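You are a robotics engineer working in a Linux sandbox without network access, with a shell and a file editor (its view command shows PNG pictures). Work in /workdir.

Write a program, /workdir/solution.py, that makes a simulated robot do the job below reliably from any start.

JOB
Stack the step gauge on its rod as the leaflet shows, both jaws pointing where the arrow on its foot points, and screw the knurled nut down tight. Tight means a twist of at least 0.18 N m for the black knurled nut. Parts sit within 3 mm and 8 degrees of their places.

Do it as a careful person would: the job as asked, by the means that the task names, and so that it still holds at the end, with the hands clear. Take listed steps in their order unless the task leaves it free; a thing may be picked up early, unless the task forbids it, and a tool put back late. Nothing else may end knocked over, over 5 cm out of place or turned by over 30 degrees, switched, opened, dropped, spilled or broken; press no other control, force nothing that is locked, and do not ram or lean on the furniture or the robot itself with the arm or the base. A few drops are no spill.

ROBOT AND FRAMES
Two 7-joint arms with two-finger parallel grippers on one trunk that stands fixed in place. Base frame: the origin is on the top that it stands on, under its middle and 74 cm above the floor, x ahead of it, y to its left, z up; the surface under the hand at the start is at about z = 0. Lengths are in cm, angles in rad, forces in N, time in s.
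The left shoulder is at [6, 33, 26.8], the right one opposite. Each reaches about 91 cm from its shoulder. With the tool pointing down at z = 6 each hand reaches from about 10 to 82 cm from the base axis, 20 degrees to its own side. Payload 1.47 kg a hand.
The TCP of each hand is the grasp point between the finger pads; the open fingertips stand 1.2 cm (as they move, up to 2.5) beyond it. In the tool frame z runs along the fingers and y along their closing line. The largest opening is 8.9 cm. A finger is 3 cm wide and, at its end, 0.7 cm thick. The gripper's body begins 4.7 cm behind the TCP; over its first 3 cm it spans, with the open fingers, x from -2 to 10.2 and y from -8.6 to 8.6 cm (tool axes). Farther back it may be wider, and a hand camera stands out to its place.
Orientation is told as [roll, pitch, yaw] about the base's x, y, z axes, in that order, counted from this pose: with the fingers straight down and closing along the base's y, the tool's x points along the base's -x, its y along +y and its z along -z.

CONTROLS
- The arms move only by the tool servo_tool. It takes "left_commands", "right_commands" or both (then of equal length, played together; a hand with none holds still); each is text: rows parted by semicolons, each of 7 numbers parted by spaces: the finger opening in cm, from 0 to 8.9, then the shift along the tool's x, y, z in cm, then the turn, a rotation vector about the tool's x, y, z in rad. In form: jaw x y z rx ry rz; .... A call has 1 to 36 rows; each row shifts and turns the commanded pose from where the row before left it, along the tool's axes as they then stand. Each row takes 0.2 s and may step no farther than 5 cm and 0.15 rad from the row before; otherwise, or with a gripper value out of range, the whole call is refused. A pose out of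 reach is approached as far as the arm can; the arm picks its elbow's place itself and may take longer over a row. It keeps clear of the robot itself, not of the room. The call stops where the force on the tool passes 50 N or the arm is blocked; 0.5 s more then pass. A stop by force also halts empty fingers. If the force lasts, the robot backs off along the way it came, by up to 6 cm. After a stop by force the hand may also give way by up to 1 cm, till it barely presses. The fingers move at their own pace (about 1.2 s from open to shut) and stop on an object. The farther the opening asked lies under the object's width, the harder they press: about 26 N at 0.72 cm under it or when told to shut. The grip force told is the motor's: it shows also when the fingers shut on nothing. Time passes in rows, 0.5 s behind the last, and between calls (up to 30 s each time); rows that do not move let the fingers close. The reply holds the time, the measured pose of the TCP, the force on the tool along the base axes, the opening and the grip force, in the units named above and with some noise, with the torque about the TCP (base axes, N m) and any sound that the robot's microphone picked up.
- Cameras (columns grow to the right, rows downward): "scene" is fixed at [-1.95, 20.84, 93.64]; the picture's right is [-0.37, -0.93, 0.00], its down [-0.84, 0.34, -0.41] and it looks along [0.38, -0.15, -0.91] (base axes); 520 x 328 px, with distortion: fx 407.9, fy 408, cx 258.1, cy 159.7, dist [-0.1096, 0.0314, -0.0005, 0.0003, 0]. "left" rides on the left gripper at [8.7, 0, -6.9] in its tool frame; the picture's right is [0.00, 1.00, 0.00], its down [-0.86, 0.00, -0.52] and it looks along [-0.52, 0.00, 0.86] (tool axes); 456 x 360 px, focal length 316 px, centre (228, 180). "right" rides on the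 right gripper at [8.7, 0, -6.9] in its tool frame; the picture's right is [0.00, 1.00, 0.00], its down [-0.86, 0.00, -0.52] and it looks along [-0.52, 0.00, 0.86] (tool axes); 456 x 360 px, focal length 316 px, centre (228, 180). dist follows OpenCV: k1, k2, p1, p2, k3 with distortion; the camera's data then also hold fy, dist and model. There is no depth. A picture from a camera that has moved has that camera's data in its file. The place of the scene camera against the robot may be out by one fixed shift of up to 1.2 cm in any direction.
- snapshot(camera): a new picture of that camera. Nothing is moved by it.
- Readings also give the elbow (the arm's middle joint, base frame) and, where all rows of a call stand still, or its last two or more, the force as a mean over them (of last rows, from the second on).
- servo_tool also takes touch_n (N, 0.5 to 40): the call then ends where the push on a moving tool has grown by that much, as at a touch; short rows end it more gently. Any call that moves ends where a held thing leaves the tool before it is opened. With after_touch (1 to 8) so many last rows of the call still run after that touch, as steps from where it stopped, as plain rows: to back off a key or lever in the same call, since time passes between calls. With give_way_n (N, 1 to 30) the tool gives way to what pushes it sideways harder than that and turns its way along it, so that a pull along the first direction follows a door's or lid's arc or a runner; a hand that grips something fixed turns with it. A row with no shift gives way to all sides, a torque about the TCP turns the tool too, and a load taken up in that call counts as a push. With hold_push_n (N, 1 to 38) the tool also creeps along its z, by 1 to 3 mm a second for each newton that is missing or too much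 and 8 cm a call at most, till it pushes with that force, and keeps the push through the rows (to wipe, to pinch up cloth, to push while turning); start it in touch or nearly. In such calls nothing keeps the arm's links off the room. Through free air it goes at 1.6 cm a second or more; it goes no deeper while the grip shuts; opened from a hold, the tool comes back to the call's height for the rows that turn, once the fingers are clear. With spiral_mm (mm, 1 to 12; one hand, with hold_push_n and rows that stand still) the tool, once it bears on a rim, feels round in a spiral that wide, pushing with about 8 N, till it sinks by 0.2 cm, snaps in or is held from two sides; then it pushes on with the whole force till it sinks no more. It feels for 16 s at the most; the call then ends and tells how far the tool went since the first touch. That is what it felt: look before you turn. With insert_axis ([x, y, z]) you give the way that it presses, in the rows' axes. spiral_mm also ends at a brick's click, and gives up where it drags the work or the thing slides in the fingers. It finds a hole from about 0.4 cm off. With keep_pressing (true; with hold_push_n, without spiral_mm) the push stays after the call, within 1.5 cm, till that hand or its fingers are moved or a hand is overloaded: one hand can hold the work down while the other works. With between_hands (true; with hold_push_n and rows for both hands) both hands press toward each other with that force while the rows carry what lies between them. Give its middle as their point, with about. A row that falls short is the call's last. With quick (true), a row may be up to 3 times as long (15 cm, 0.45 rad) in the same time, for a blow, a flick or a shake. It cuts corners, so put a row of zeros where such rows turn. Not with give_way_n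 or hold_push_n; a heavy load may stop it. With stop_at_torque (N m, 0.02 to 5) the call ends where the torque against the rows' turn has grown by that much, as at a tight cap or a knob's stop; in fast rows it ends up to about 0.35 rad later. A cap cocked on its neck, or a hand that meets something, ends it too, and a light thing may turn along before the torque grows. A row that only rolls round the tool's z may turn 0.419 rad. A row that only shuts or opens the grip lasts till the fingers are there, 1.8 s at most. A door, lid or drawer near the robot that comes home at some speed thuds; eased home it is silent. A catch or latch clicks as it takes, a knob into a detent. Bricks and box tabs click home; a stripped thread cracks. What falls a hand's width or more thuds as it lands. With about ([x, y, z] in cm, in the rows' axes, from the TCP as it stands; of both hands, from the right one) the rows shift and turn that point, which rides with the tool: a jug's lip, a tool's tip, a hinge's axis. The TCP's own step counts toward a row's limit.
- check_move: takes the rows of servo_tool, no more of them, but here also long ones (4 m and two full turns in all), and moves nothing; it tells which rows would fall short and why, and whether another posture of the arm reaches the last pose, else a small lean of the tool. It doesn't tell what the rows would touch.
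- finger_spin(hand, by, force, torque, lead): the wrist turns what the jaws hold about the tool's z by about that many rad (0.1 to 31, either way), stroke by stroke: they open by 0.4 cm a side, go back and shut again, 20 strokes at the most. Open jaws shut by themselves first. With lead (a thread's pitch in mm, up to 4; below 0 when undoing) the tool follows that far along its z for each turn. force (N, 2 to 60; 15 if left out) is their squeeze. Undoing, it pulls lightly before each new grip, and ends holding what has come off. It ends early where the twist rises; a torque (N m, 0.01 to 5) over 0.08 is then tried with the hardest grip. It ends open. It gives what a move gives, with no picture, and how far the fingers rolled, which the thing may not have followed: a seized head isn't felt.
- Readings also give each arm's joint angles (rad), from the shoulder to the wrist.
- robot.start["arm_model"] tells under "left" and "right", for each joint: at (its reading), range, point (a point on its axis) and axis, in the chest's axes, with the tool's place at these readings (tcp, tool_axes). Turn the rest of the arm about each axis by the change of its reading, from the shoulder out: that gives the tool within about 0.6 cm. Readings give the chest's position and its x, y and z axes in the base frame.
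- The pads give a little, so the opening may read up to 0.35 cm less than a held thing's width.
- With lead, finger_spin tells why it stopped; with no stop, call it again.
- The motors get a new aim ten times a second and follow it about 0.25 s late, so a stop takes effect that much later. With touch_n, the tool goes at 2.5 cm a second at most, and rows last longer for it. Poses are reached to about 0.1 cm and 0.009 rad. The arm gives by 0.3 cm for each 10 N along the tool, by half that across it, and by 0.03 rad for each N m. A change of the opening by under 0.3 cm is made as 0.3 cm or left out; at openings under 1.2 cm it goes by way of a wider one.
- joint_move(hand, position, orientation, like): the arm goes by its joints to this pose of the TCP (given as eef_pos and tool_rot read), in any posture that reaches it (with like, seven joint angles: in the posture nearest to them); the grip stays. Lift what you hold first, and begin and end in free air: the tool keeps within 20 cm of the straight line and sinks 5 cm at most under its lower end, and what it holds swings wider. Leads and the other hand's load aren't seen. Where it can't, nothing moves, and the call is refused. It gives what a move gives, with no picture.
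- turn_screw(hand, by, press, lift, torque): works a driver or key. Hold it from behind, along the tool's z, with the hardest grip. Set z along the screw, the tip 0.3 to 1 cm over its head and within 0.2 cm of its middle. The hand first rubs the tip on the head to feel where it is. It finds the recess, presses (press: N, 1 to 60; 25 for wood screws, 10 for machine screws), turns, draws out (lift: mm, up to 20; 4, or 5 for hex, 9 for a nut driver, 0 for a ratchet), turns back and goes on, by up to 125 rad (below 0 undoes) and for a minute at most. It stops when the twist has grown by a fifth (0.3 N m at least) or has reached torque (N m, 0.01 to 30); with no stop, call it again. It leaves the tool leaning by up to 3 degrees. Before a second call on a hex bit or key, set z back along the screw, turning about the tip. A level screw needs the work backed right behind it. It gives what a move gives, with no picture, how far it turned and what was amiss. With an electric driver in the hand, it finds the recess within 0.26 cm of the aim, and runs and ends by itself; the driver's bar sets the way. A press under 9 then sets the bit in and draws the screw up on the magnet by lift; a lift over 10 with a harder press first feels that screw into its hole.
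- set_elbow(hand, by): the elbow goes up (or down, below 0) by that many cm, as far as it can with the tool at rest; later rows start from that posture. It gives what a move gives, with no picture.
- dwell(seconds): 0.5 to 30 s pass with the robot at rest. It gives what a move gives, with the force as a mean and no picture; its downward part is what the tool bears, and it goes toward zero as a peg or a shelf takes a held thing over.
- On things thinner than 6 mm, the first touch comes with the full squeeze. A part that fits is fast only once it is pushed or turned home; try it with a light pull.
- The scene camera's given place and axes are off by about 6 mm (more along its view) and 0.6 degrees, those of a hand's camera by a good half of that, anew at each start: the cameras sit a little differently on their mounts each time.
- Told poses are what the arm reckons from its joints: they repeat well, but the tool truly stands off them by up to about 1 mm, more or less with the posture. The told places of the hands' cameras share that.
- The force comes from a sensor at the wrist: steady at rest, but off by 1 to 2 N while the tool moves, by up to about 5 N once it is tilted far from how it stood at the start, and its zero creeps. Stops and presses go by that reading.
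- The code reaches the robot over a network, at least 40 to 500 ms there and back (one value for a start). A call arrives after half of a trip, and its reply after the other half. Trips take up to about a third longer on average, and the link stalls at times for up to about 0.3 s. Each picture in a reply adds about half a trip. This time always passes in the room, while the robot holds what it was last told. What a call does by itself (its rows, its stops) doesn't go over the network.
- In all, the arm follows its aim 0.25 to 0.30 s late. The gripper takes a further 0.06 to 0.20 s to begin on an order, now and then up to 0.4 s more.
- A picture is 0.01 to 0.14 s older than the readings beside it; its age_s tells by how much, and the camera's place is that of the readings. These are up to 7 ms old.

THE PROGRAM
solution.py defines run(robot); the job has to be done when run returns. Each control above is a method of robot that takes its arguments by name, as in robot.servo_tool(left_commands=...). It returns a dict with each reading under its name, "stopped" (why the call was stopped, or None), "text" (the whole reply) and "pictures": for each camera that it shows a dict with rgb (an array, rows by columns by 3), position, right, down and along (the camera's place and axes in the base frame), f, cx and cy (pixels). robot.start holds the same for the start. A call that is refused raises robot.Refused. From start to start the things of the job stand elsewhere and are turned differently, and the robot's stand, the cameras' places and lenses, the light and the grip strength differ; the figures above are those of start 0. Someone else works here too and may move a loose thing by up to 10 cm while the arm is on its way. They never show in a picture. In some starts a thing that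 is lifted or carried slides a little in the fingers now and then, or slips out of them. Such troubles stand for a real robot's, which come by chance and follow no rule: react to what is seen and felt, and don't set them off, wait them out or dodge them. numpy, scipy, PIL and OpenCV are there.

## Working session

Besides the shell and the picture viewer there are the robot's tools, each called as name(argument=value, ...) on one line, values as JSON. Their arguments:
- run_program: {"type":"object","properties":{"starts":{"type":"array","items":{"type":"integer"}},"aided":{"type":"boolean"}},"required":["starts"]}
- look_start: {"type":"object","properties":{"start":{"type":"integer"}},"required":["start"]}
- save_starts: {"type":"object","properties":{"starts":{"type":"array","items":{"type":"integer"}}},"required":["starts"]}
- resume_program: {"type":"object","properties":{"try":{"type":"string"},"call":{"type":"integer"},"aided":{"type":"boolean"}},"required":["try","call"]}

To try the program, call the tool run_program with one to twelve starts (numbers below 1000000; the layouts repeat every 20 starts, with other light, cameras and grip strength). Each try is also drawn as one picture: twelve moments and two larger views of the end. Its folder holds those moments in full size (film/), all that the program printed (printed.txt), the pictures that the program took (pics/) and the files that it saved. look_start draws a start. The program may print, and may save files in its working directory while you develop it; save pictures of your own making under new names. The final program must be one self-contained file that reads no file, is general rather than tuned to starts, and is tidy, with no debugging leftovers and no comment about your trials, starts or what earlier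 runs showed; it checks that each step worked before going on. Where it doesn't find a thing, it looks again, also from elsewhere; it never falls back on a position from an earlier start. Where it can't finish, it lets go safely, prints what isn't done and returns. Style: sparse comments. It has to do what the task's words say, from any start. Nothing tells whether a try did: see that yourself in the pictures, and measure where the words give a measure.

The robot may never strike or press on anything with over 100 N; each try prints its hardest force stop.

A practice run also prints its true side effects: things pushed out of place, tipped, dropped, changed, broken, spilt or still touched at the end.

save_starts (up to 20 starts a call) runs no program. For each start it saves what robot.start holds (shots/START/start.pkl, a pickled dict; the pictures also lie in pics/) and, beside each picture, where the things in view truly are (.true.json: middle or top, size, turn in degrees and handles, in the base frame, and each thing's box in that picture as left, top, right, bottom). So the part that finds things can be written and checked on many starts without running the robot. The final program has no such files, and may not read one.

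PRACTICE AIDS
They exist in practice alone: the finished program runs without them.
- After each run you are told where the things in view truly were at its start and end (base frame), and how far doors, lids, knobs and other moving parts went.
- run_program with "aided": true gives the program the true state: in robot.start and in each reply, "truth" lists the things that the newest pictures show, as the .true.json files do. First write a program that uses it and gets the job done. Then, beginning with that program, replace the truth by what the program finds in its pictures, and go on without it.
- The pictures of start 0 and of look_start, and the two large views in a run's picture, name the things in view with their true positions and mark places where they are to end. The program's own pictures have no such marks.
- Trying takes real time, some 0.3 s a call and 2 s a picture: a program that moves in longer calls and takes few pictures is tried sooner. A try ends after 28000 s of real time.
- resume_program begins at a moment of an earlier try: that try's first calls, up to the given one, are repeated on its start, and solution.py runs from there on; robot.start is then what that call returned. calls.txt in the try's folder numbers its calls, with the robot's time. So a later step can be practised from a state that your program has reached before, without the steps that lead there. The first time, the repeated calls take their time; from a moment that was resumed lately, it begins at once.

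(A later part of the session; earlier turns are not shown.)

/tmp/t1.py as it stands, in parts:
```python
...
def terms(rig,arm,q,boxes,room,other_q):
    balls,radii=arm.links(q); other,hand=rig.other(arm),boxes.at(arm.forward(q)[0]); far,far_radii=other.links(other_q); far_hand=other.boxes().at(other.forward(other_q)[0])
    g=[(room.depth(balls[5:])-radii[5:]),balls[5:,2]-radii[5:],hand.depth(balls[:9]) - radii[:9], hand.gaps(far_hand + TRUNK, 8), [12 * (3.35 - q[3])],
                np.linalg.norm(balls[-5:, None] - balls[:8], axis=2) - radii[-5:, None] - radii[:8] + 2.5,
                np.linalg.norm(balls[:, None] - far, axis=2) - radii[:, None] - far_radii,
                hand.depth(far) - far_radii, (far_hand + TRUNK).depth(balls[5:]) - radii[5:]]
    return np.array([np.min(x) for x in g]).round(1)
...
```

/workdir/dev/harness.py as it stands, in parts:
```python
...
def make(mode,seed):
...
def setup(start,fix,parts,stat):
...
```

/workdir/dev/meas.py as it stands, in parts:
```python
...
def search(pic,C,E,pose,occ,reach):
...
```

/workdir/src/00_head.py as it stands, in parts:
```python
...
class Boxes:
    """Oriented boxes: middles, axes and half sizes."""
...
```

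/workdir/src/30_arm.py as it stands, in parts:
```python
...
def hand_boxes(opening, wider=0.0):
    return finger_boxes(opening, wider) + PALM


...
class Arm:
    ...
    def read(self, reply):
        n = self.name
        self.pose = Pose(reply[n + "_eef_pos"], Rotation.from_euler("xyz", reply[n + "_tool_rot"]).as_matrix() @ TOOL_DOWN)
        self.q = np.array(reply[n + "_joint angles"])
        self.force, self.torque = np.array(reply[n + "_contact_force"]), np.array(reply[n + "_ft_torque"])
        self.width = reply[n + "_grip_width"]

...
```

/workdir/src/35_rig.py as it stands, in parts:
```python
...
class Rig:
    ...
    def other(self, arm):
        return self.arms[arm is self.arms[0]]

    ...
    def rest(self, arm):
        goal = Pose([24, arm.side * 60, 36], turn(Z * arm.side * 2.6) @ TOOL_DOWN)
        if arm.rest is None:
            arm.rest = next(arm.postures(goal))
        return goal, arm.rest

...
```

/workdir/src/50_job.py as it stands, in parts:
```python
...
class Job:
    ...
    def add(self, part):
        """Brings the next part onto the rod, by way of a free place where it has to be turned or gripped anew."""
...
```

```bash
cd /workdir && grep -n "" runs/016_start106/log.txt | sed -n '50,140p' | cut -c1-200 | grep -v snapshot | grep -v "joint [lr]" ; tail -12 runs/016_start106/log.txt | cut -c1-250;  tail -22 runs/016_start108/log.txt | cut -c1-250
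```

```text
54:inspect jaw err [-0.    0.06  0.  ] t0.0/0.0 score 10.0 0.68 2 {}
55:  #42 110s servo l [24.04, 59.97, 36.0] [-0.004, -0.002, 2.6] F [-0.2, -0.3, -0.2] T [0.06, -0.02, 0.0] w 0.0 15.9   
62:  #49 126s servo l [38.15, -8.01, 5.85] [-0.002, 0.002, -0.002] F [-0.4, -0.9, 0.1] T [0.14, -0.05, 0.01] w 0.0 15.7   
63:  #50 129s servo l [38.13, -8.01, 5.22] [-0.002, 0.0, -0.002] F [-0.5, 0.1, 0.9] T [0.05, 0.0, 0.01] w 0.0 15.9 stopped in row 14 (left hand): the force on the tool changed by as much as was asked;
64:  #51 134s servo l [35.67, -12.64, 4.23] [0.0, 0.0, 0.0] F [1.7, 4.1, 5.1] T [0.16, 0.04, -0.06] w 0.0 17.7   
65:  #52 135s servo l [35.45, -12.74, 9.97] [-0.004, 0.0, -0.002] F [-0.2, -0.8, -0.1] T [0.12, -0.04, 0.01] w 0.0 16.0   
66:  #53 138s servo l [35.46, -12.77, 9.97] [-0.004, 0.0, -0.002] F [-0.2, -0.8, 0.2] T [0.13, -0.03, 0.01] w 8.87 0.0   
82:inspect jaw err [0.01 0.01 0.  ] t0.0/180.0 score 13.9 0.80 2 {}
83:  #69 168s servo l [24.01, 60.02, 35.95] [-0.002, 0.0, 2.599] F [-0.2, -0.6, -0.2] T [0.11, -0.01, 0.0] w 0.0 19.6   
92:  #78 191s servo l [47.19, -7.66, 4.45] [0.0, 0.44, -2.616] F [-0.2, -0.2, -0.1] T [0.02, -0.02, -0.01] w 0.0 18.9   
93:  #79 194s servo l [47.18, -7.7, 3.82] [0.0, 0.44, -2.616] F [0.1, -0.5, 0.7] T [0.04, 0.0, 0.01] w 0.0 18.4 stopped in row 13 (left hand): the force on the tool changed by as much as was asked; th
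94:  #80 198s servo l [51.03, -11.61, 3.82] [0.0, 0.438, -2.618] F [-2.1, 0.9, 5.6] T [0.11, 0.03, -0.01] w 0.0 18.1   
95:  #81 200s servo l [51.07, -11.54, 9.46] [0.0, 0.44, -2.616] F [-0.3, -0.1, -0.3] T [0.02, -0.05, -0.01] w 0.0 18.5   
96:  #82 202s servo l [51.08, -11.58, 9.48] [0.0, 0.44, -2.616] F [0.0, -0.4, -0.1] T [0.05, 0.0, 0.01] w 8.87 0.1   
104:inspect 10 mm c err [-0.05 -0.05  0.  ] t0.0/0.0 score 10.1 0.72 2 {'nut': -2.3, '30 mm': -3.1, '20 mm': 1.7, '15 mm': 5.9, 'colla': -2.6}
105:  #90 219s servo r [24.0, -60.04, 36.01] [0.001, 0.0, -2.606] F [-0.5, -0.3, -0.6] T [0.03, -0.07, 0.01] w 0.0 19.4   
112:  #97 232s servo r [29.43, 28.75, 5.85] [0.0, 0.0, 0.002] F [-0.5, 0.1, -0.4] T [-0.02, -0.07, 0.0] w 0.0 19.2   
113:  #98 236s servo r [29.45, 28.73, 5.26] [0.0, 0.0, 0.002] F [-0.6, -0.1, -0.3] T [0.02, -0.08, 0.01] w 0.0 17.9 stopped in row 13 (right hand): the force on the tool changed by as much as was aske
114:  #99 240s servo r [28.22, 33.99, 4.26] [-0.002, -0.001, 0.002] F [0.6, -4.2, 3.7] T [-0.04, 0.03, 0.06] w 0.0 18.0   
115:  #100 242s servo r [28.12, 34.05, 10.0] [0.002, 0.0, 0.002] F [-0.6, -0.4, -0.5] T [0.04, -0.08, 0.01] w 0.0 19.7   
116:  #101 244s servo r [28.09, 34.06, 9.96] [0.002, 0.0, 0.002] F [-0.9, -0.3, -0.9] T [0.02, -0.13, 0.02] w 8.87 0.0   
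118:  #103 275s servo l [23.99, 60.03, 36.03] [-0.002, 0.0, 2.595] F [0.0, -0.4, 0.2] T [0.06, 0.01, 0.0] w 8.87 0.0   
119:  #104 276s servo r [28.12, 34.07, 9.64] [0.0, 0.0, 0.002] F [-0.9, 0.0, -0.8] T [-0.02, -0.13, 0.0] w 8.87 0.1   
120:  #105 277s servo r [28.12, 34.07, 9.66] [0.002, 0.0, 0.002] F [-0.9, 0.0, -0.9] T [-0.02, -0.13, 0.01] w 8.87 0.1   
  #95 228s joint r [29.37, 28.74, 22.95] [-0.002, 0.0, 0.004] F [-0.7, 0.0, -0.3] T [-0.02, -0.1, 0.01] w 0.0 19.2   dq 0.05
  #96 229s joint r [29.51, 28.72, 11.26] [-0.002, 0.0, 0.002] F [-0.3, -0.4, -0.3] T [0.04, -0.05, 0.0] w 0.0 19.8   dq 0.07
  #97 232s servo r [29.43, 28.75, 5.85] [0.0, 0.0, 0.002] F [-0.5, 0.1, -0.4] T [-0.02, -0.07, 0.0] w 0.0 19.2   
  #98 236s servo r [29.45, 28.73, 5.26] [0.0, 0.0, 0.002] F [-0.6, -0.1, -0.3] T [0.02, -0.08, 0.01] w 0.0 17.9 stopped in row 13 (right hand): the force on the tool changed by as much as was asked; the commanded pose now lies on the row's line, as f
  #99 240s servo r [28.22, 33.99, 4.26] [-0.002, -0.001, 0.002] F [0.6, -4.2, 3.7] T [-0.04, 0.03, 0.06] w 0.0 18.0   
  #100 242s servo r [28.12, 34.05, 10.0] [0.002, 0.0, 0.002] F [-0.6, -0.4, -0.5] T [0.04, -0.08, 0.01] w 0.0 19.7   
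  #101 244s servo r [28.09, 34.06, 9.96] [0.002, 0.0, 0.002] F [-0.9, -0.3, -0.9] T [0.02, -0.13, 0.02] w 8.87 0.0   
  #102 snapshot right
  #103 275s servo l [23.99, 60.03, 36.03] [-0.002, 0.0, 2.595] F [0.0, -0.4, 0.2] T [0.06, 0.01, 0.0] w 8.87 0.0   
  #104 276s servo r [28.12, 34.07, 9.64] [0.0, 0.0, 0.002] F [-0.9, 0.0, -0.8] T [-0.02, -0.13, 0.0] w 8.87 0.1   
  #105 277s servo r [28.12, 34.07, 9.66] [0.002, 0.0, 0.002] F [-0.9, 0.0, -0.9] T [-0.02, -0.13, 0.01] w 8.87 0.1   
  #106 278s joint l [23.99, 60.03, 36.03] [-0.002, 0.0, 2.595] F [-0.2, -0.3, 0.2] T [0.06, -0.03, 0.0] w 8.87 0.0   dq 0.05
  #76 186s servo l [12.53, -15.45, 16.83] [0.0, 0.443, 0.002] F [0.3, 0.1, 0.1] T [-0.01, 0.03, 0.01] w 8.86 0.0  {'left hand out of reach, approached as far as the arm can': 'row 1 (row 1: the arm would meet the other arm; short by 2.1 cm and 0.0 ra
  REFUSED joint_move left it found no way there; nothing moved {'position': [12.583, -15.437, 23.0], 'like': [1.021, 0.162, 0.244, 1.871, 0.399, 1.277, -2.025]} from [1.03, 0.229, 0.246, 1.965, 0.408, 1.124, -2.077]
  #77 191s servo l [12.53, -15.45, 16.83] [0.0, 0.443, 0.002] F [0.4, 0.1, -0.1] T [-0.01, 0.05, 0.01] w 8.86 0.0  {'left hand out of reach, approached as far as the arm can': 'row 1 (row 1: the arm would meet the other arm; short by 2.1 cm and 0.0 r
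  REFUSED joint_move left it found no way there; nothing moved {'position': [12.583, -15.437, 23.0], 'like': [1.021, 0.162, 0.244, 1.871, 0.399, 1.277, -2.025]} from [1.03, 0.229, 0.246, 1.965, 0.408, 1.124, -2.077]
  #78 192s servo l [12.53, -15.45, 16.83] [0.0, 0.443, 0.002] F [0.4, -0.1, -0.2] T [0.02, 0.06, 0.0] w 8.86 0.0  {'left hand out of reach, approached as far as the arm can': 'row 1 (row 1: the arm would meet the other arm; short by 2.1 cm and 0.0 ra
  REFUSED joint_move left it found no way there; nothing moved {'position': [12.583, -15.437, 23.0], 'like': [1.021, 0.162, 0.244, 1.871, 0.399, 1.277, -2.025]} from [1.03, 0.229, 0.246, 1.965, 0.408, 1.124, -2.077]
  #79 193s servo l [12.53, -15.45, 16.83] [0.0, 0.443, 0.002] F [0.4, -0.1, -0.1] T [0.02, 0.05, 0.0] w 8.86 0.2  {'left hand out of reach, approached as far as the arm can': 'row 1 (row 1: the arm would meet the other arm; short by 2.1 cm and 0.0 ra
  REFUSED joint_move left it found no way there; nothing moved {'position': [12.583, -15.437, 23.0], 'like': [1.021, 0.162, 0.244, 1.871, 0.399, 1.277, -2.025]} from [1.03, 0.229, 0.246, 1.965, 0.408, 1.124, -2.077]
  #80 194s servo l [12.53, -15.45, 16.83] [0.0, 0.443, 0.002] F [0.3, 0.0, -0.1] T [0.01, 0.03, 0.0] w 8.86 0.0  {'left hand out of reach, approached as far as the arm can': 'row 1 (row 1: the arm would meet the other arm; short by 2.1 cm and 0.0 rad
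  REFUSED joint_move left it found no way there; nothing moved {'position': [12.583, -15.437, 23.0], 'like': [1.021, 0.162, 0.244, 1.871, 0.399, 1.277, -2.025]} from [1.03, 0.229, 0.246, 1.965, 0.408, 1.124, -2.077]
  #81 201s servo l [12.53, -15.45, 16.83] [0.0, 0.443, 0.002] F [0.1, -0.2, -0.1] T [0.02, 0.02, 0.0] w 8.86 0.1  {'left hand out of reach, approached as far as the arm can': 'row 1 (row 1: the arm would meet the other arm; short by 2.1 cm and 0.0 ra
  REFUSED joint_move left it found no way there; nothing moved {'position': [12.583, -15.437, 23.0], 'like': [1.021, 0.162, 0.244, 1.871, 0.399, 1.277, -2.025]} from [1.03, 0.229, 0.246, 1.965, 0.408, 1.124, -2.077]
  #82 202s servo l [12.53, -15.45, 16.83] [0.0, 0.443, 0.002] F [0.2, 0.0, 0.1] T [0.0, 0.02, 0.01] w 8.86 0.0  {'left hand out of reach, approached as far as the arm can': 'row 1 (row 1: the arm would meet the other arm; short by 2.1 cm and 0.0 rad)
  REFUSED joint_move left it found no way there; nothing moved {'position': [12.583, -15.437, 23.0], 'like': [1.021, 0.162, 0.244, 1.871, 0.399, 1.277, -2.025]} from [1.03, 0.229, 0.246, 1.965, 0.408, 1.124, -2.077]
  #83 203s servo l [12.53, -15.45, 16.83] [0.0, 0.443, 0.002] F [0.4, -0.1, 0.0] T [0.01, 0.05, 0.0] w 8.86 0.1  {'left hand out of reach, approached as far as the arm can': 'row 1 (row 1: the arm would meet the other arm; short by 2.1 cm and 0.0 rad
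  REFUSED joint_move left it found no way there; nothing moved {'position': [12.583, -15.437, 23.0], 'like': [1.021, 0.162, 0.244, 1.871, 0.399, 1.277, -2.025]} from [1.03, 0.229, 0.246, 1.965, 0.408, 1.124, -2.077]
  #84 204s servo l [12.53, -15.45, 16.83] [0.0, 0.443, 0.002] F [0.2, -0.1, 0.0] T [0.02, 0.01, 0.0] w 8.86 0.1  {'left hand out of reach, approached as far as the arm can': 'row 1 (row 1: the arm would meet the other arm; short by 2.1 cm and 0.0 rad
  #85 216s servo l [12.53, -15.45, 16.83] [0.0, 0.443, 0.002] F [0.3, 0.2, 0.1] T [-0.02, 0.02, 0.02] w 8.86 0.0   
  #86 217s servo r [23.97, -59.98, 36.01] [0.0, 0.0, -2.599] F [0.2, 0.1, 0.1] T [-0.03, 0.02, -0.01] w 8.89 0.0   
  REFUSED joint_move left it found no way there; nothing moved {'position': [12.583, -15.437, 23.0], 'like': [1.021, 0.162, 0.244, 1.871, 0.399, 1.277, -2.025]} from [1.03, 0.229, 0.246, 1.965, 0.408, 1.124, -2.077]
  #87 218s servo l [12.53, -15.45, 16.83] [0.0, 0.443, 0.002] F [0.2, -0.1, -0.2] T [0.01, 0.02, 0.01] w 8.86 0.0  {'left hand out of reach, approached as far as the arm can': 'row 1 (row 1: the arm would meet the other arm; short by 2.1 cm and 0.0 r
  #88 218s joint r [23.96, -59.98, 36.01] [0.0, 0.0, -2.599] F [0.2, 0.2, 0.1] T [-0.04, 0.03, 0.0] w 8.89 0.0   dq 0.06
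```

```bash
cd /workdir && export OMP_NUM_THREADS=1 OPENBLAS_NUM_THREADS=1 && cat > /tmp/t8.py <<'E'
import sys; sys.argv=['x']
exec(open('/tmp/t1.py').read())
start,fix,parts=make('given',0); job=setup(start,fix,parts,collections.Counter()); rig=job.rig
print('room table hand-col hand-trunk q4 wrist-col arm-arm hand-far arm-trunk'); seen=set()
for f in sorted(glob.glob('runs/01[1-6]*/log.txt')):
    L=open(f).read().splitlines()
    for i,l in enumerate(L):
        m=re.match(r"  REFUSED joint_move (\w+) (.*) \{'position': (.*), 'like': (.*)\} from (.*)",l)
        if m and m[4] not in seen:
            seen.add(m[4]); arm=rig.arms[m[1]=='right']; oq=rig.rest(rig.other(arm))[1]; a,b=np.array(eval(m[5])),np.array(eval(m[4]))
            T=np.array([terms(rig,arm,q,hand_boxes(3),Boxes(),oq) for q in np.linspace(a,b,12)])[:,2:]
            why=[re.search(r'\(row \d+: ([^;]*)',x) for x in L[i+1:i+14] if 'out of reach' in x]
            print(f[5:17],m[1][0],'dq%.1f'%np.abs(a-b).max(),'end',T[-1],'min',T.min(0),why[0] and why[0][1] if why else '')
E
python3 /tmp/t8.py | cut -c1-220
```

```text
room table hand-col hand-trunk q4 wrist-col arm-arm hand-far arm-trunk
011_start113 l dq2.8 end [30.2  8.  16.7 31.4 41.5 50.5 22.7] min [24.5  8.  16.3 30.8 38.7 38.5 22.7] 
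011_start113 l dq5.7 end [26.1  8.  16.2 30.9 39.7 59.8 20.6] min [24.5  8.  16.2 30.8 38.7 38.8 20.6] 
011_start113 l dq2.9 end [29.9  8.  15.7 30.2 40.6 49.8 22.2] min [24.5  8.  15.7 30.2 38.7 38.4 22.2] 
011_start113 l dq5.7 end [24.7  8.  14.1 28.4 42.2 58.8 22.7] min [24.5  8.  14.1 28.4 38.7 38.7 22.1] 
011_start113 l dq2.9 end [30.2  8.  16.7 31.4 41.6 50.6 22.7] min [24.5  8.  16.3 30.8 38.7 38.5 22.7] 
011_start113 l dq5.7 end [26.1  8.  16.2 30.9 39.7 59.8 20.5] min [24.5  8.  16.2 30.8 38.7 38.7 20.5] 
011_start113 l dq2.6 end [26.8  8.  11.8 25.2 36.9 49.1 18.1] min [24.5  8.  11.8 25.2 36.9 37.8 18.1] 
011_start113 l dq2.6 end [27.   8.  11.4 24.5 37.6 49.2 18.9] min [24.5  8.  11.4 24.5 37.6 37.6 18.9] 
011_start113 l dq2.7 end [27.4  8.  12.7 26.7 37.8 49.3 19. ] min [24.5  8.  12.7 26.7 37.8 38.2 19. ] 
011_start113 l dq2.7 end [27.5  8.  12.2 26.1 38.4 49.5 19.7] min [24.5  8.  12.2 26.1 38.4 38.1 19.7] 
011_start113 l dq2.8 end [28.2  8.  13.6 27.8 38.7 49.3 20.1] min [24.5  8.  13.6 27.8 38.7 38.3 20.1] 
011_start113 l dq2.8 end [28.1  8.  13.2 27.3 39.3 49.6 20.6] min [24.5  8.  13.2 27.3 38.7 38.3 20.6] 
011_start113 l dq2.9 end [29.   8.  14.6 29.  39.6 49.3 21.1] min [24.5  8.  14.6 29.  38.7 38.4 21.1] 
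011_start113 l dq5.7 end [22.8  8.  12.  25.8 43.1 58.  22.7] min [22.8  8.  12.  25.8 38.7 38.7 21.5] 
011_start115 r dq3.6 end [24.5  8.  10.  21.  17.6 19.8  5.4] min [24.5  8.  10.  21.   9.2 12.4  5.3] 
013_start100 l dq1.1 end [27.   8.  16.5 31.  40.1 49.5 21. ] min [25.3  8.  16.5 31.  29.2 49.5 10.7] 
013_start105 l dq0.8 end [38.2  8.  21.7 35.9 10.2  4.6 10.6] min [33.7  8.  18.1 32.7 10.2  4.6 10.6] 
013_start105 l dq0.2 end [37.9  8.  23.6 37.4 10.   4.9 10.4] min [37.4  8.  22.1 36.3 10.   4.9 10.4] 
013_start117 r dq2.5 end [15.7  8.  10.2 22.  38.7 49.3 19.6] min [13.3  8.  10.2 22.  38.7 38.4 19.6] 
013_start117 r dq1.3 end [17.9  8.  12.  25.3 38.  52.5 18.9] min [15.4  8.  12.  25.3 38.  42.5 18.9] 
014_start201 r dq1.3 end [36.1  8.  18.3 32.8 10.3  6.1  7.3] min [36.1  8.  18.3 32.8 10.3  6.1  7.3] the arm would meet the other arm
014_start202 l dq1.1 end [36.3  8.  14.4 27.8 39.3 48.  21.2] min [17.4  8.   6.1 11.  39.3 46.5 21.2] 
014_start202 l dq3.0 end [32.3  8.  16.  30.5 25.1 27.7 13.6] min [14.8  7.3 10.5 22.  16.1 21.6  0.9] 
014_start202 l dq0.3 end [38.3  8.  17.1 31.   5.8  5.8  9. ] min [37.5  8.  17.1 31.   5.8  5.6  6.7] the arm would meet the other arm
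014_start202 l dq1.0 end [37.6  8.  18.1 32.1  2.8  3.1  4.3] min [37.5  8.  18.1 32.1  2.8  3.1  1.7] the arm would meet the other arm
014_start202 r dq2.1 end [22.3  8.  13.3 27.1 40.6 76.3 21.4] min [19.5  8.  12.3 25.2 22.5 60.   3.7] 
014_start204 r dq1.6 end [35.4  8.  17.4 31.9  9.3  5.5  5.9] min [27.1  8.  12.  25.6  9.3  5.5  5.9] the arm would meet the other arm
014_start204 l dq4.4 end [15.9  8.   8.3 17.3 22.2 24.1  6.9] min [13.3  8.   8.3 17.3 22.2 24.1  6.9] 
014_start208 l dq1.2 end [37.2  8.  18.2 32.6  5.7  4.6  5.5] min [32.8  8.  18.2 32.6  4.8  3.8  5.5] the arm would meet the other arm
014_start208 l dq0.5 end [37.4  8.  16.2 30.2  5.6  5.7  7.4] min [37.   8.  16.2 30.2  5.5  4.6  5.3] the arm would meet the other arm
016_start108 l dq0.4 end [35.6  8.  17.5 31.7 10.5  5.4  6.2] min [35.6  5.4 15.5 29.5 10.5  5.4  6.2] the arm would meet the other arm
016_start108 l dq0.2 end [35.8  8.  17.7 32.  10.2  4.9  6.3] min [35.8  6.4 16.6 30.8 10.2  4.9  6.3] the arm would meet the other arm
016_start108 l dq0.2 end [35.8  8.  17.7 32.  10.3  5.   6.3] min [35.8  6.5 16.6 30.8 10.3  5.   6.3] the arm would meet the other arm
```

```bash
cd /workdir; wc -l src/*.py; cat src/00_head.py src/10_shapes.py
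```

```text
  126 src/00_head.py
  152 src/10_shapes.py
  201 src/20_view.py
  246 src/22_find.py
  145 src/30_arm.py
  196 src/35_rig.py
  265 src/40_plan.py
  524 src/50_job.py
 1855 total
"""Stacks the step gauge on its rod and screws the knurled nut down. Units: cm, rad, N."""
import contextlib
import itertools

import cv2
import numpy as np
from scipy import ndimage, sparse
from scipy.linalg import block_diag
from scipy.optimize import linear_sum_assignment
from scipy.sparse import csgraph
from scipy.spatial.transform import Rotation

HANDS = ("left", "right")
X, Y, Z = np.eye(3)
TOOL_DOWN = np.diag([-1.0, 1.0, -1.0])
CAMERA_AT = np.array([8.7, 0.0, -6.9])
CAMERA_AXES = np.array([[0.0, 1.0, 0.0], [-0.856, 0.0, -0.517], [-0.517, 0.0, 0.856]]).T
rad = np.radians


class Trouble(Exception):
    """A step did not work."""


class Unreachable(Trouble):
    """The arm cannot go there."""


class Missing(Trouble):
    """A thing is not where it was last seen."""


class Slipped(Missing):
    """The fingers have lost their part."""


class Lost(Trouble):
    """A part is not found anywhere."""


def turn(vector):
    return Rotation.from_rotvec(vector).as_matrix()


def turn_of(R):
    return Rotation.from_matrix(R).as_rotvec()


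def unit(v):
    return v / np.maximum(np.linalg.norm(v, axis=-1, keepdims=True), 1e-9)


def heading(v):
    return np.arctan2(v[1], v[0])


class Pose:
    def __init__(self, p=(0, 0, 0), R=np.eye(3)):
        self.p, self.R = np.array(p, float), np.array(R, float)

    def __matmul__(self, other):
        return Pose(self(other.p), self.R @ other.R)

    def __call__(self, points):
        return np.asarray(points) @ self.R.T + self.p

    def inverse(self):
        return Pose(-self.R.T @ self.p, self.R.T)

    def shifted(self, by):
        return Pose(self.p + by, self.R)


class Boxes:
    """Oriented boxes: middles, axes and half sizes."""

    def __init__(self, c=(), R=(), half=()):
        self.c = np.array(c, float).reshape(-1, 3)
        self.R = np.array(R, float).reshape(-1, 3, 3)
        self.half = np.array(half, float).reshape(-1, 3)

    @classmethod
    def spanning(cls, *spans):
        s = np.sort(np.array(spans, float).reshape(-1, 3, 2), axis=2)
        return cls(s.mean(2), [np.eye(3)] * len(s), (s[..., 1] - s[..., 0]) / 2)

    def __add__(self, other):
        return Boxes(np.r_[self.c, other.c], np.r_[self.R, other.R], np.r_[self.half, other.half])

    def at(self, pose):
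        return Boxes(pose(self.c), pose.R @ self.R, self.half)

    def grown(self, by):
        return Boxes(self.c, self.R, np.maximum(self.half + by, 0.01))

    def hide(self, eye, points):
        """Which points lie behind or inside a box as seen from eye."""
        start = np.einsum("bij,bi->bj", self.R, eye - self.c)
        ray = (points.reshape(-1, 3) - eye) @ self.R
        ray[np.abs(ray) < 1e-9] = 1e-9
        middle, span = -start[:, None] / ray, self.half[:, None] / np.abs(ray)
        near, far = (middle - span).max(2), (middle + span).min(2)
        return ((near < far) & (near < 1) & (far > 0)).any(0).reshape(points.shape[:-1])

    def depth(self, points):
        """Distance of each point from the nearest box, below zero inside."""
        d = np.abs((points.reshape(1, -1, 3) - self.c[:, None]) @ self.R) - self.half[:, None]
        d = np.linalg.norm(np.maximum(d, 0), axis=2) + np.minimum(d.max(2), 0)
        return d.min(0, initial=99.0).reshape(points.shape[:-1])

    def gaps(self, others, within=3.0):
        """For each box a lower bound of its distance from the others (separating axes)."""
        out = np.full(len(self.c), float(within))
        mine, theirs = ((np.abs(b.R) @ b.half[..., None])[..., 0] for b in (self, others))
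        near = np.ones((len(self.c), len(others.c)), bool)
        for k in range(3):
            near &= np.abs(self.c[:, k, None] - others.c[:, k]) < mine[:, k, None] + theirs[:, k] + within
        i, j = np.nonzero(near)
        a, b = self.R[i].transpose(0, 2, 1), others.R[j].transpose(0, 2, 1)
        crossed = np.cross(a[:, :, None], b[:, None]).reshape(-1, 9, 3)
        axes = unit(np.concatenate([a, b, crossed], 1))
        apart = np.abs(axes @ (self.c[i] - others.c[j])[..., None]) - np.abs(axes @ self.R[i]) @ self.half[i, :, None]
        apart = (apart - np.abs(axes @ others.R[j]) @ others.half[j, :, None])[..., 0]
        apart[:, 6:][np.linalg.norm(crossed, axis=2) < 1e-3] = -99
        np.minimum.at(out, i, apart.max(1, initial=-99))
        return out


# Shapes. An edge row holds: point, tangent, the normals of both faces, outline-only flag, length it stands for.

def rectangle(x0, x1, y0, y1):
    return [(x0, y0), (x1, y0), (x1, y1), (x0, y1)]


def circle(radius, n=24, x=0.0):
    return [(x + radius * np.cos(a), radius * np.sin(a)) for a in np.arange(n) * 2 * np.pi / n]


def line(a, b, step, first, second, outline=False, weight=1.0):
    a, b = np.array(a, float), np.array(b, float)
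    length = np.linalg.norm(b - a)
    n = max(1, round(length / step))
    return [[*(a + (b - a) * (i + 0.5) / n), *unit(b - a), *first, *second, outline, weight * length / n]
            for i in range(n)]


def prism(corners, z0, z1, step, smooth=False, bottom=True, bevel=0.0):
    corners, rows = np.array(corners, float), []
    ahead = np.roll(corners, -1, 0)
    normals = np.cross(np.c_[unit(ahead - corners), np.zeros(len(corners))], Z)
    for i, (a, b) in enumerate(zip(corners, ahead)):
        rows += line([*a, z1], [*b, z1], step, Z, normals[i])
        rows += line([*a, z0], [*b, z0], step, -Z, normals[i]) if bottom else []
        rows += line([*a, z0], [*a, z1], step, normals[i - 1], normals[i], smooth)
    rows = np.array(rows)
    rows[:, :3] -= bevel * (rows[:, 6:9] + rows[:, 9:12]) * (1 - rows[:, 12:13])
    return rows.tolist()


class Kind:
    def __init__(self, name, edges, solid, hiding=None):
        self.name, self.edges, self.solid = name, np.array(edges, float), solid
        self.hiding = solid if hiding is None else hiding


def label_edges(weight):
    marks = [(1.2, y, z) for y, z in rectangle(-1.0, 1.0, -0.32, 0.32)]
    return [row for R in (turn(Z * i * np.pi / 2) for i in range(4)) for a, b in zip(marks, np.roll(marks, 1, 0))
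            for row in line(R @ a, R @ b, 0.35, R @ X, R @ X, weight=weight)]


def drum(radius, z0, z1):
    return Boxes([(0, 0, (z0 + z1) / 2)] * 6, [turn(Z * i * np.pi / 6) for i in range(6)],
                 [(0.98 * radius, 0.26 * radius, (z1 - z0) / 2)] * 6)


class Part(Kind):
    """A plate with an outline in x and y and a bore along z through the origin; the nut has a hub underneath.

    light and red are the ranges of its colour against the table; tilted by less than topple, it falls back upright."""

    def __init__(self, name, form, outline, height, light, red=(-4, 4), label=0.0, hub=0.0, bevel=0.016):
        self.form, self.outline, self.height, self.hub = form, np.array(outline, float), height, hub
        self.tones = np.array([light, red])
        self.topple = rad(22) if hub else np.arctan2(2.3, height) - rad(24)
        low, high = self.outline.min(0), self.outline.max(0)
        self.middle, top, bottom = np.array([*(low + high) / 2, 0]), height / 2, hub - height / 2
        self.corners = np.array([[*c, z] for c in outline for z in (bottom, top)])
        edges = prism(outline, bottom, top, 0.3, form == "round", bevel=bevel) + (label_edges(label) if label else [])
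        bore = circle(0.41, 12)
        for up, (a, b) in itertools.product((1, -1), zip(bore, np.roll(bore, 1, 0))):
            edges += line([*a, up * top], [*b, up * top], 1, up * Z, up * Z, weight=1.5)
        solid = {"block": Boxes.spanning([-1.2, 1.2, -1.2, 1.2, -top, top]), "round": drum(high[0], bottom, top),
                 "jaw": Boxes.spanning([-3.2, 1.2, -1.2, 1.2, -top, top], [-4.2, -3.2, -1.1, 1.1, -top, top],
                                       [-5.2, -4.2, -0.75, 0.75, -top, top])}[form]
        if hub:
            rows = np.array(prism(circle(0.95), -top, bottom, 0.3, True))
            rows = rows[rows[:, 8] < 0.5]
            rim = rows[:, 12] == 0
            rows[rim, 9:12] = unit(rows[rim, 9:12] - Z)
            edges, solid = edges + rows.tolist(), solid + drum(0.95, -top, bottom)
            self.corners = np.r_[self.corners, [[*c, -top] for c in circle(0.95)]]
        super().__init__(name, edges, solid)
        spins = {"block": 4, "jaw": 1, "round": 24}[form]
        self.symmetries = np.array([turn(Z * 2 * np.pi * i / spins) @ turn(X * flip)
                                    for flip in ((0,) if hub else (0, np.pi)) for i in range(spins)])


SQUARE = rectangle(-1.2, 1.2, -1.2, 1.2)
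BLADE = [(1.2, -1.2), (1.2, 1.2), (-3.2, 1.2), (-5.2, 0.4), (-5.2, -0.4), (-3.2, -1.2)]
TALL = Part("30 mm steel block", "block", SQUARE, 3.0, (-60, 50), label=0.5)
WHITE = Part("20 mm ceramic block", "block", SQUARE, 2.0, (-40, 50))
SHORT = Part("15 mm steel block", "block", SQUARE, 1.5, (-60, 50), label=0.5)
CARBIDE = Part("10 mm carbide block", "block", SQUARE, 1.0, (-95, -32), label=0.7)
JAW = Part("jaw", "jaw", BLADE, 1.0, (-95, 60), (6, 30))
COLLAR = Part("collar", "round", circle(1.09), 1.0, (-105, 10), (-35, -8), bevel=0.034)
NUT = Part("nut", "round", circle(1.39), 1.6, (-170, -78), hub=0.42, bevel=0.02)
STACK = (TALL, JAW, WHITE, CARBIDE, JAW, SHORT, COLLAR, NUT)

# The foot's origin lies under the rod, its fence stands toward +y and its arrow points along -x.
PLATE_TOP, STACK_BASE, FENCE_TOP, ROD_TOP, BOARD_TOP = 2.0, 2.2, 11.2, 14.6, 1.8
FOOT = Kind("foot",
            prism(rectangle(-6, 6, -4.24, 4.24), 0, PLATE_TOP - 0.06, 0.6, bottom=False)
            + prism(rectangle(-1.5, 1.5, 1.42, 2.32), PLATE_TOP, FENCE_TOP - 0.02, 0.4, bottom=False)
            + [row for row in prism(circle(0.29), PLATE_TOP + 3, ROD_TOP - 0.1, 0.5, True, False) if row[12]],
            Boxes.spanning([-6, 6, -4.25, 4.25, 0, PLATE_TOP], [-1.5, 1.5, 1.4, 2.33, 0, FENCE_TOP],
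                           [-0.3, 0.3, -0.3, 0.3, 0, ROD_TOP]),
            Boxes.spanning([-6, 6, -4.25, 4.25, 0, PLATE_TOP - 0.05], [-1.5, 1.5, 1.42, 2.32, 0, FENCE_TOP],
                           [-0.22, 0.22, -0.22, 0.22, 0, ROD_TOP]))
BOARD = Kind("board",
             [row for R in (turn(Z * i * np.pi / 2) for i in range(4))
              for row in line(R @ [7.97, -7, BOARD_TOP - 0.06], R @ [7.97, 7, BOARD_TOP - 0.06], 0.7, Z, R @ X, True)],
             Boxes.spanning([-8, 8, -7.6, 7.6, 0, BOARD_TOP], [-7.6, 7.6, -8, 8, 0, BOARD_TOP]))


def leaflet_kind():
    face = Pose((0, 0, 0.2), turn(X * rad(62)))
    strokes = [(-20.3, v, 20.3, v) for v in (0.8, 9.4, 18.0)] + [(-21, 0, 21, 0), (-21, 0, -21, 20), (21, 0, 21, 20)]
    strokes += [(-10.15, 0.8, -10.15, 20), (0, 9.4, 0, 20), (10.15, 9.4, 10.15, 20), (5.1, 0.8, 5.1, 9.4)]
    strokes += 2 * [(8, 1.15, 17.7, 1.15), (8, 7.7, 17.7, 7.7), (8, 1.15, 8, 7.7), (17.7, 1.15, 17.7, 7.7)]
    edges = [row for u0, v0, u1, v1 in strokes
             for row in line(face([u0, v0, 0]), face([u1, v1, 0]), 2.5, face.R @ Z, face.R @ Z)]
    sheet = Boxes.spanning([-21, 21, 0, 30, -0.6, 0]).at(face)
    return Kind("leaflet", edges, sheet.grown(0.5) + Boxes.spanning([-21, 21, 1, 20, 0, 1], [-21, 21, 10, 20, 0, 20]), sheet)


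LEAFLET = leaflet_kind()
BENCH = Kind("bench behind the leaflet", [], Boxes.spanning([10, 60, -90, 90, 0, 90]))
FINGER = np.array([[(1.5, 5.15, 1.14), (1.5, 4.75, 1.14)], [(1.1, 4.44, 1.11), (-0.9, 4.44, 1.11)],
                   [(-1.41, 4.44, 0.7), (-1.41, 4.44, -0.9)], [(1.5, 5.22, -0.4), (1.5, 5.22, 0.9)],
                   [(1.5, 5.32, -2.3), (1.5, 5.32, -0.9)]])
OPEN_FINGERS = Kind("outline of the open fingers",
                    [row for a, b in (*FINGER, *(FINGER[:, ::-1] * [1, -1, 1])) for row in line(a, b, 0.2, Z, -Z, weight=2)],
                    Boxes())
FIXED, FLAT, FREE = np.zeros((6, 0)), np.eye(6)[:, [0, 1, 5]], np.eye(6)


class Thing:
    """A kind at a pose; ways holds the motions (shift, turn) that a fit may give it."""

    def __init__(self, kind, pose, ways=FLAT):
        self.kind, self.pose, self.ways, self.score, self.share = kind, pose, ways, 0.0, 0.0

    @property
    def middle(self):
        return self.pose(self.kind.middle)

    @property
    def tilt(self):
        return np.arccos(np.clip((self.kind.symmetries[:, :, 2] @ self.pose.R[2]).max(), -1, 1))


def solids(things):
    return sum((t.kind.solid.at(t.pose) for t in things), Boxes())


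def hiders(things):
    return sum((t.kind.hiding.at(t.pose) for t in things), Boxes()).grown(-0.03)
```

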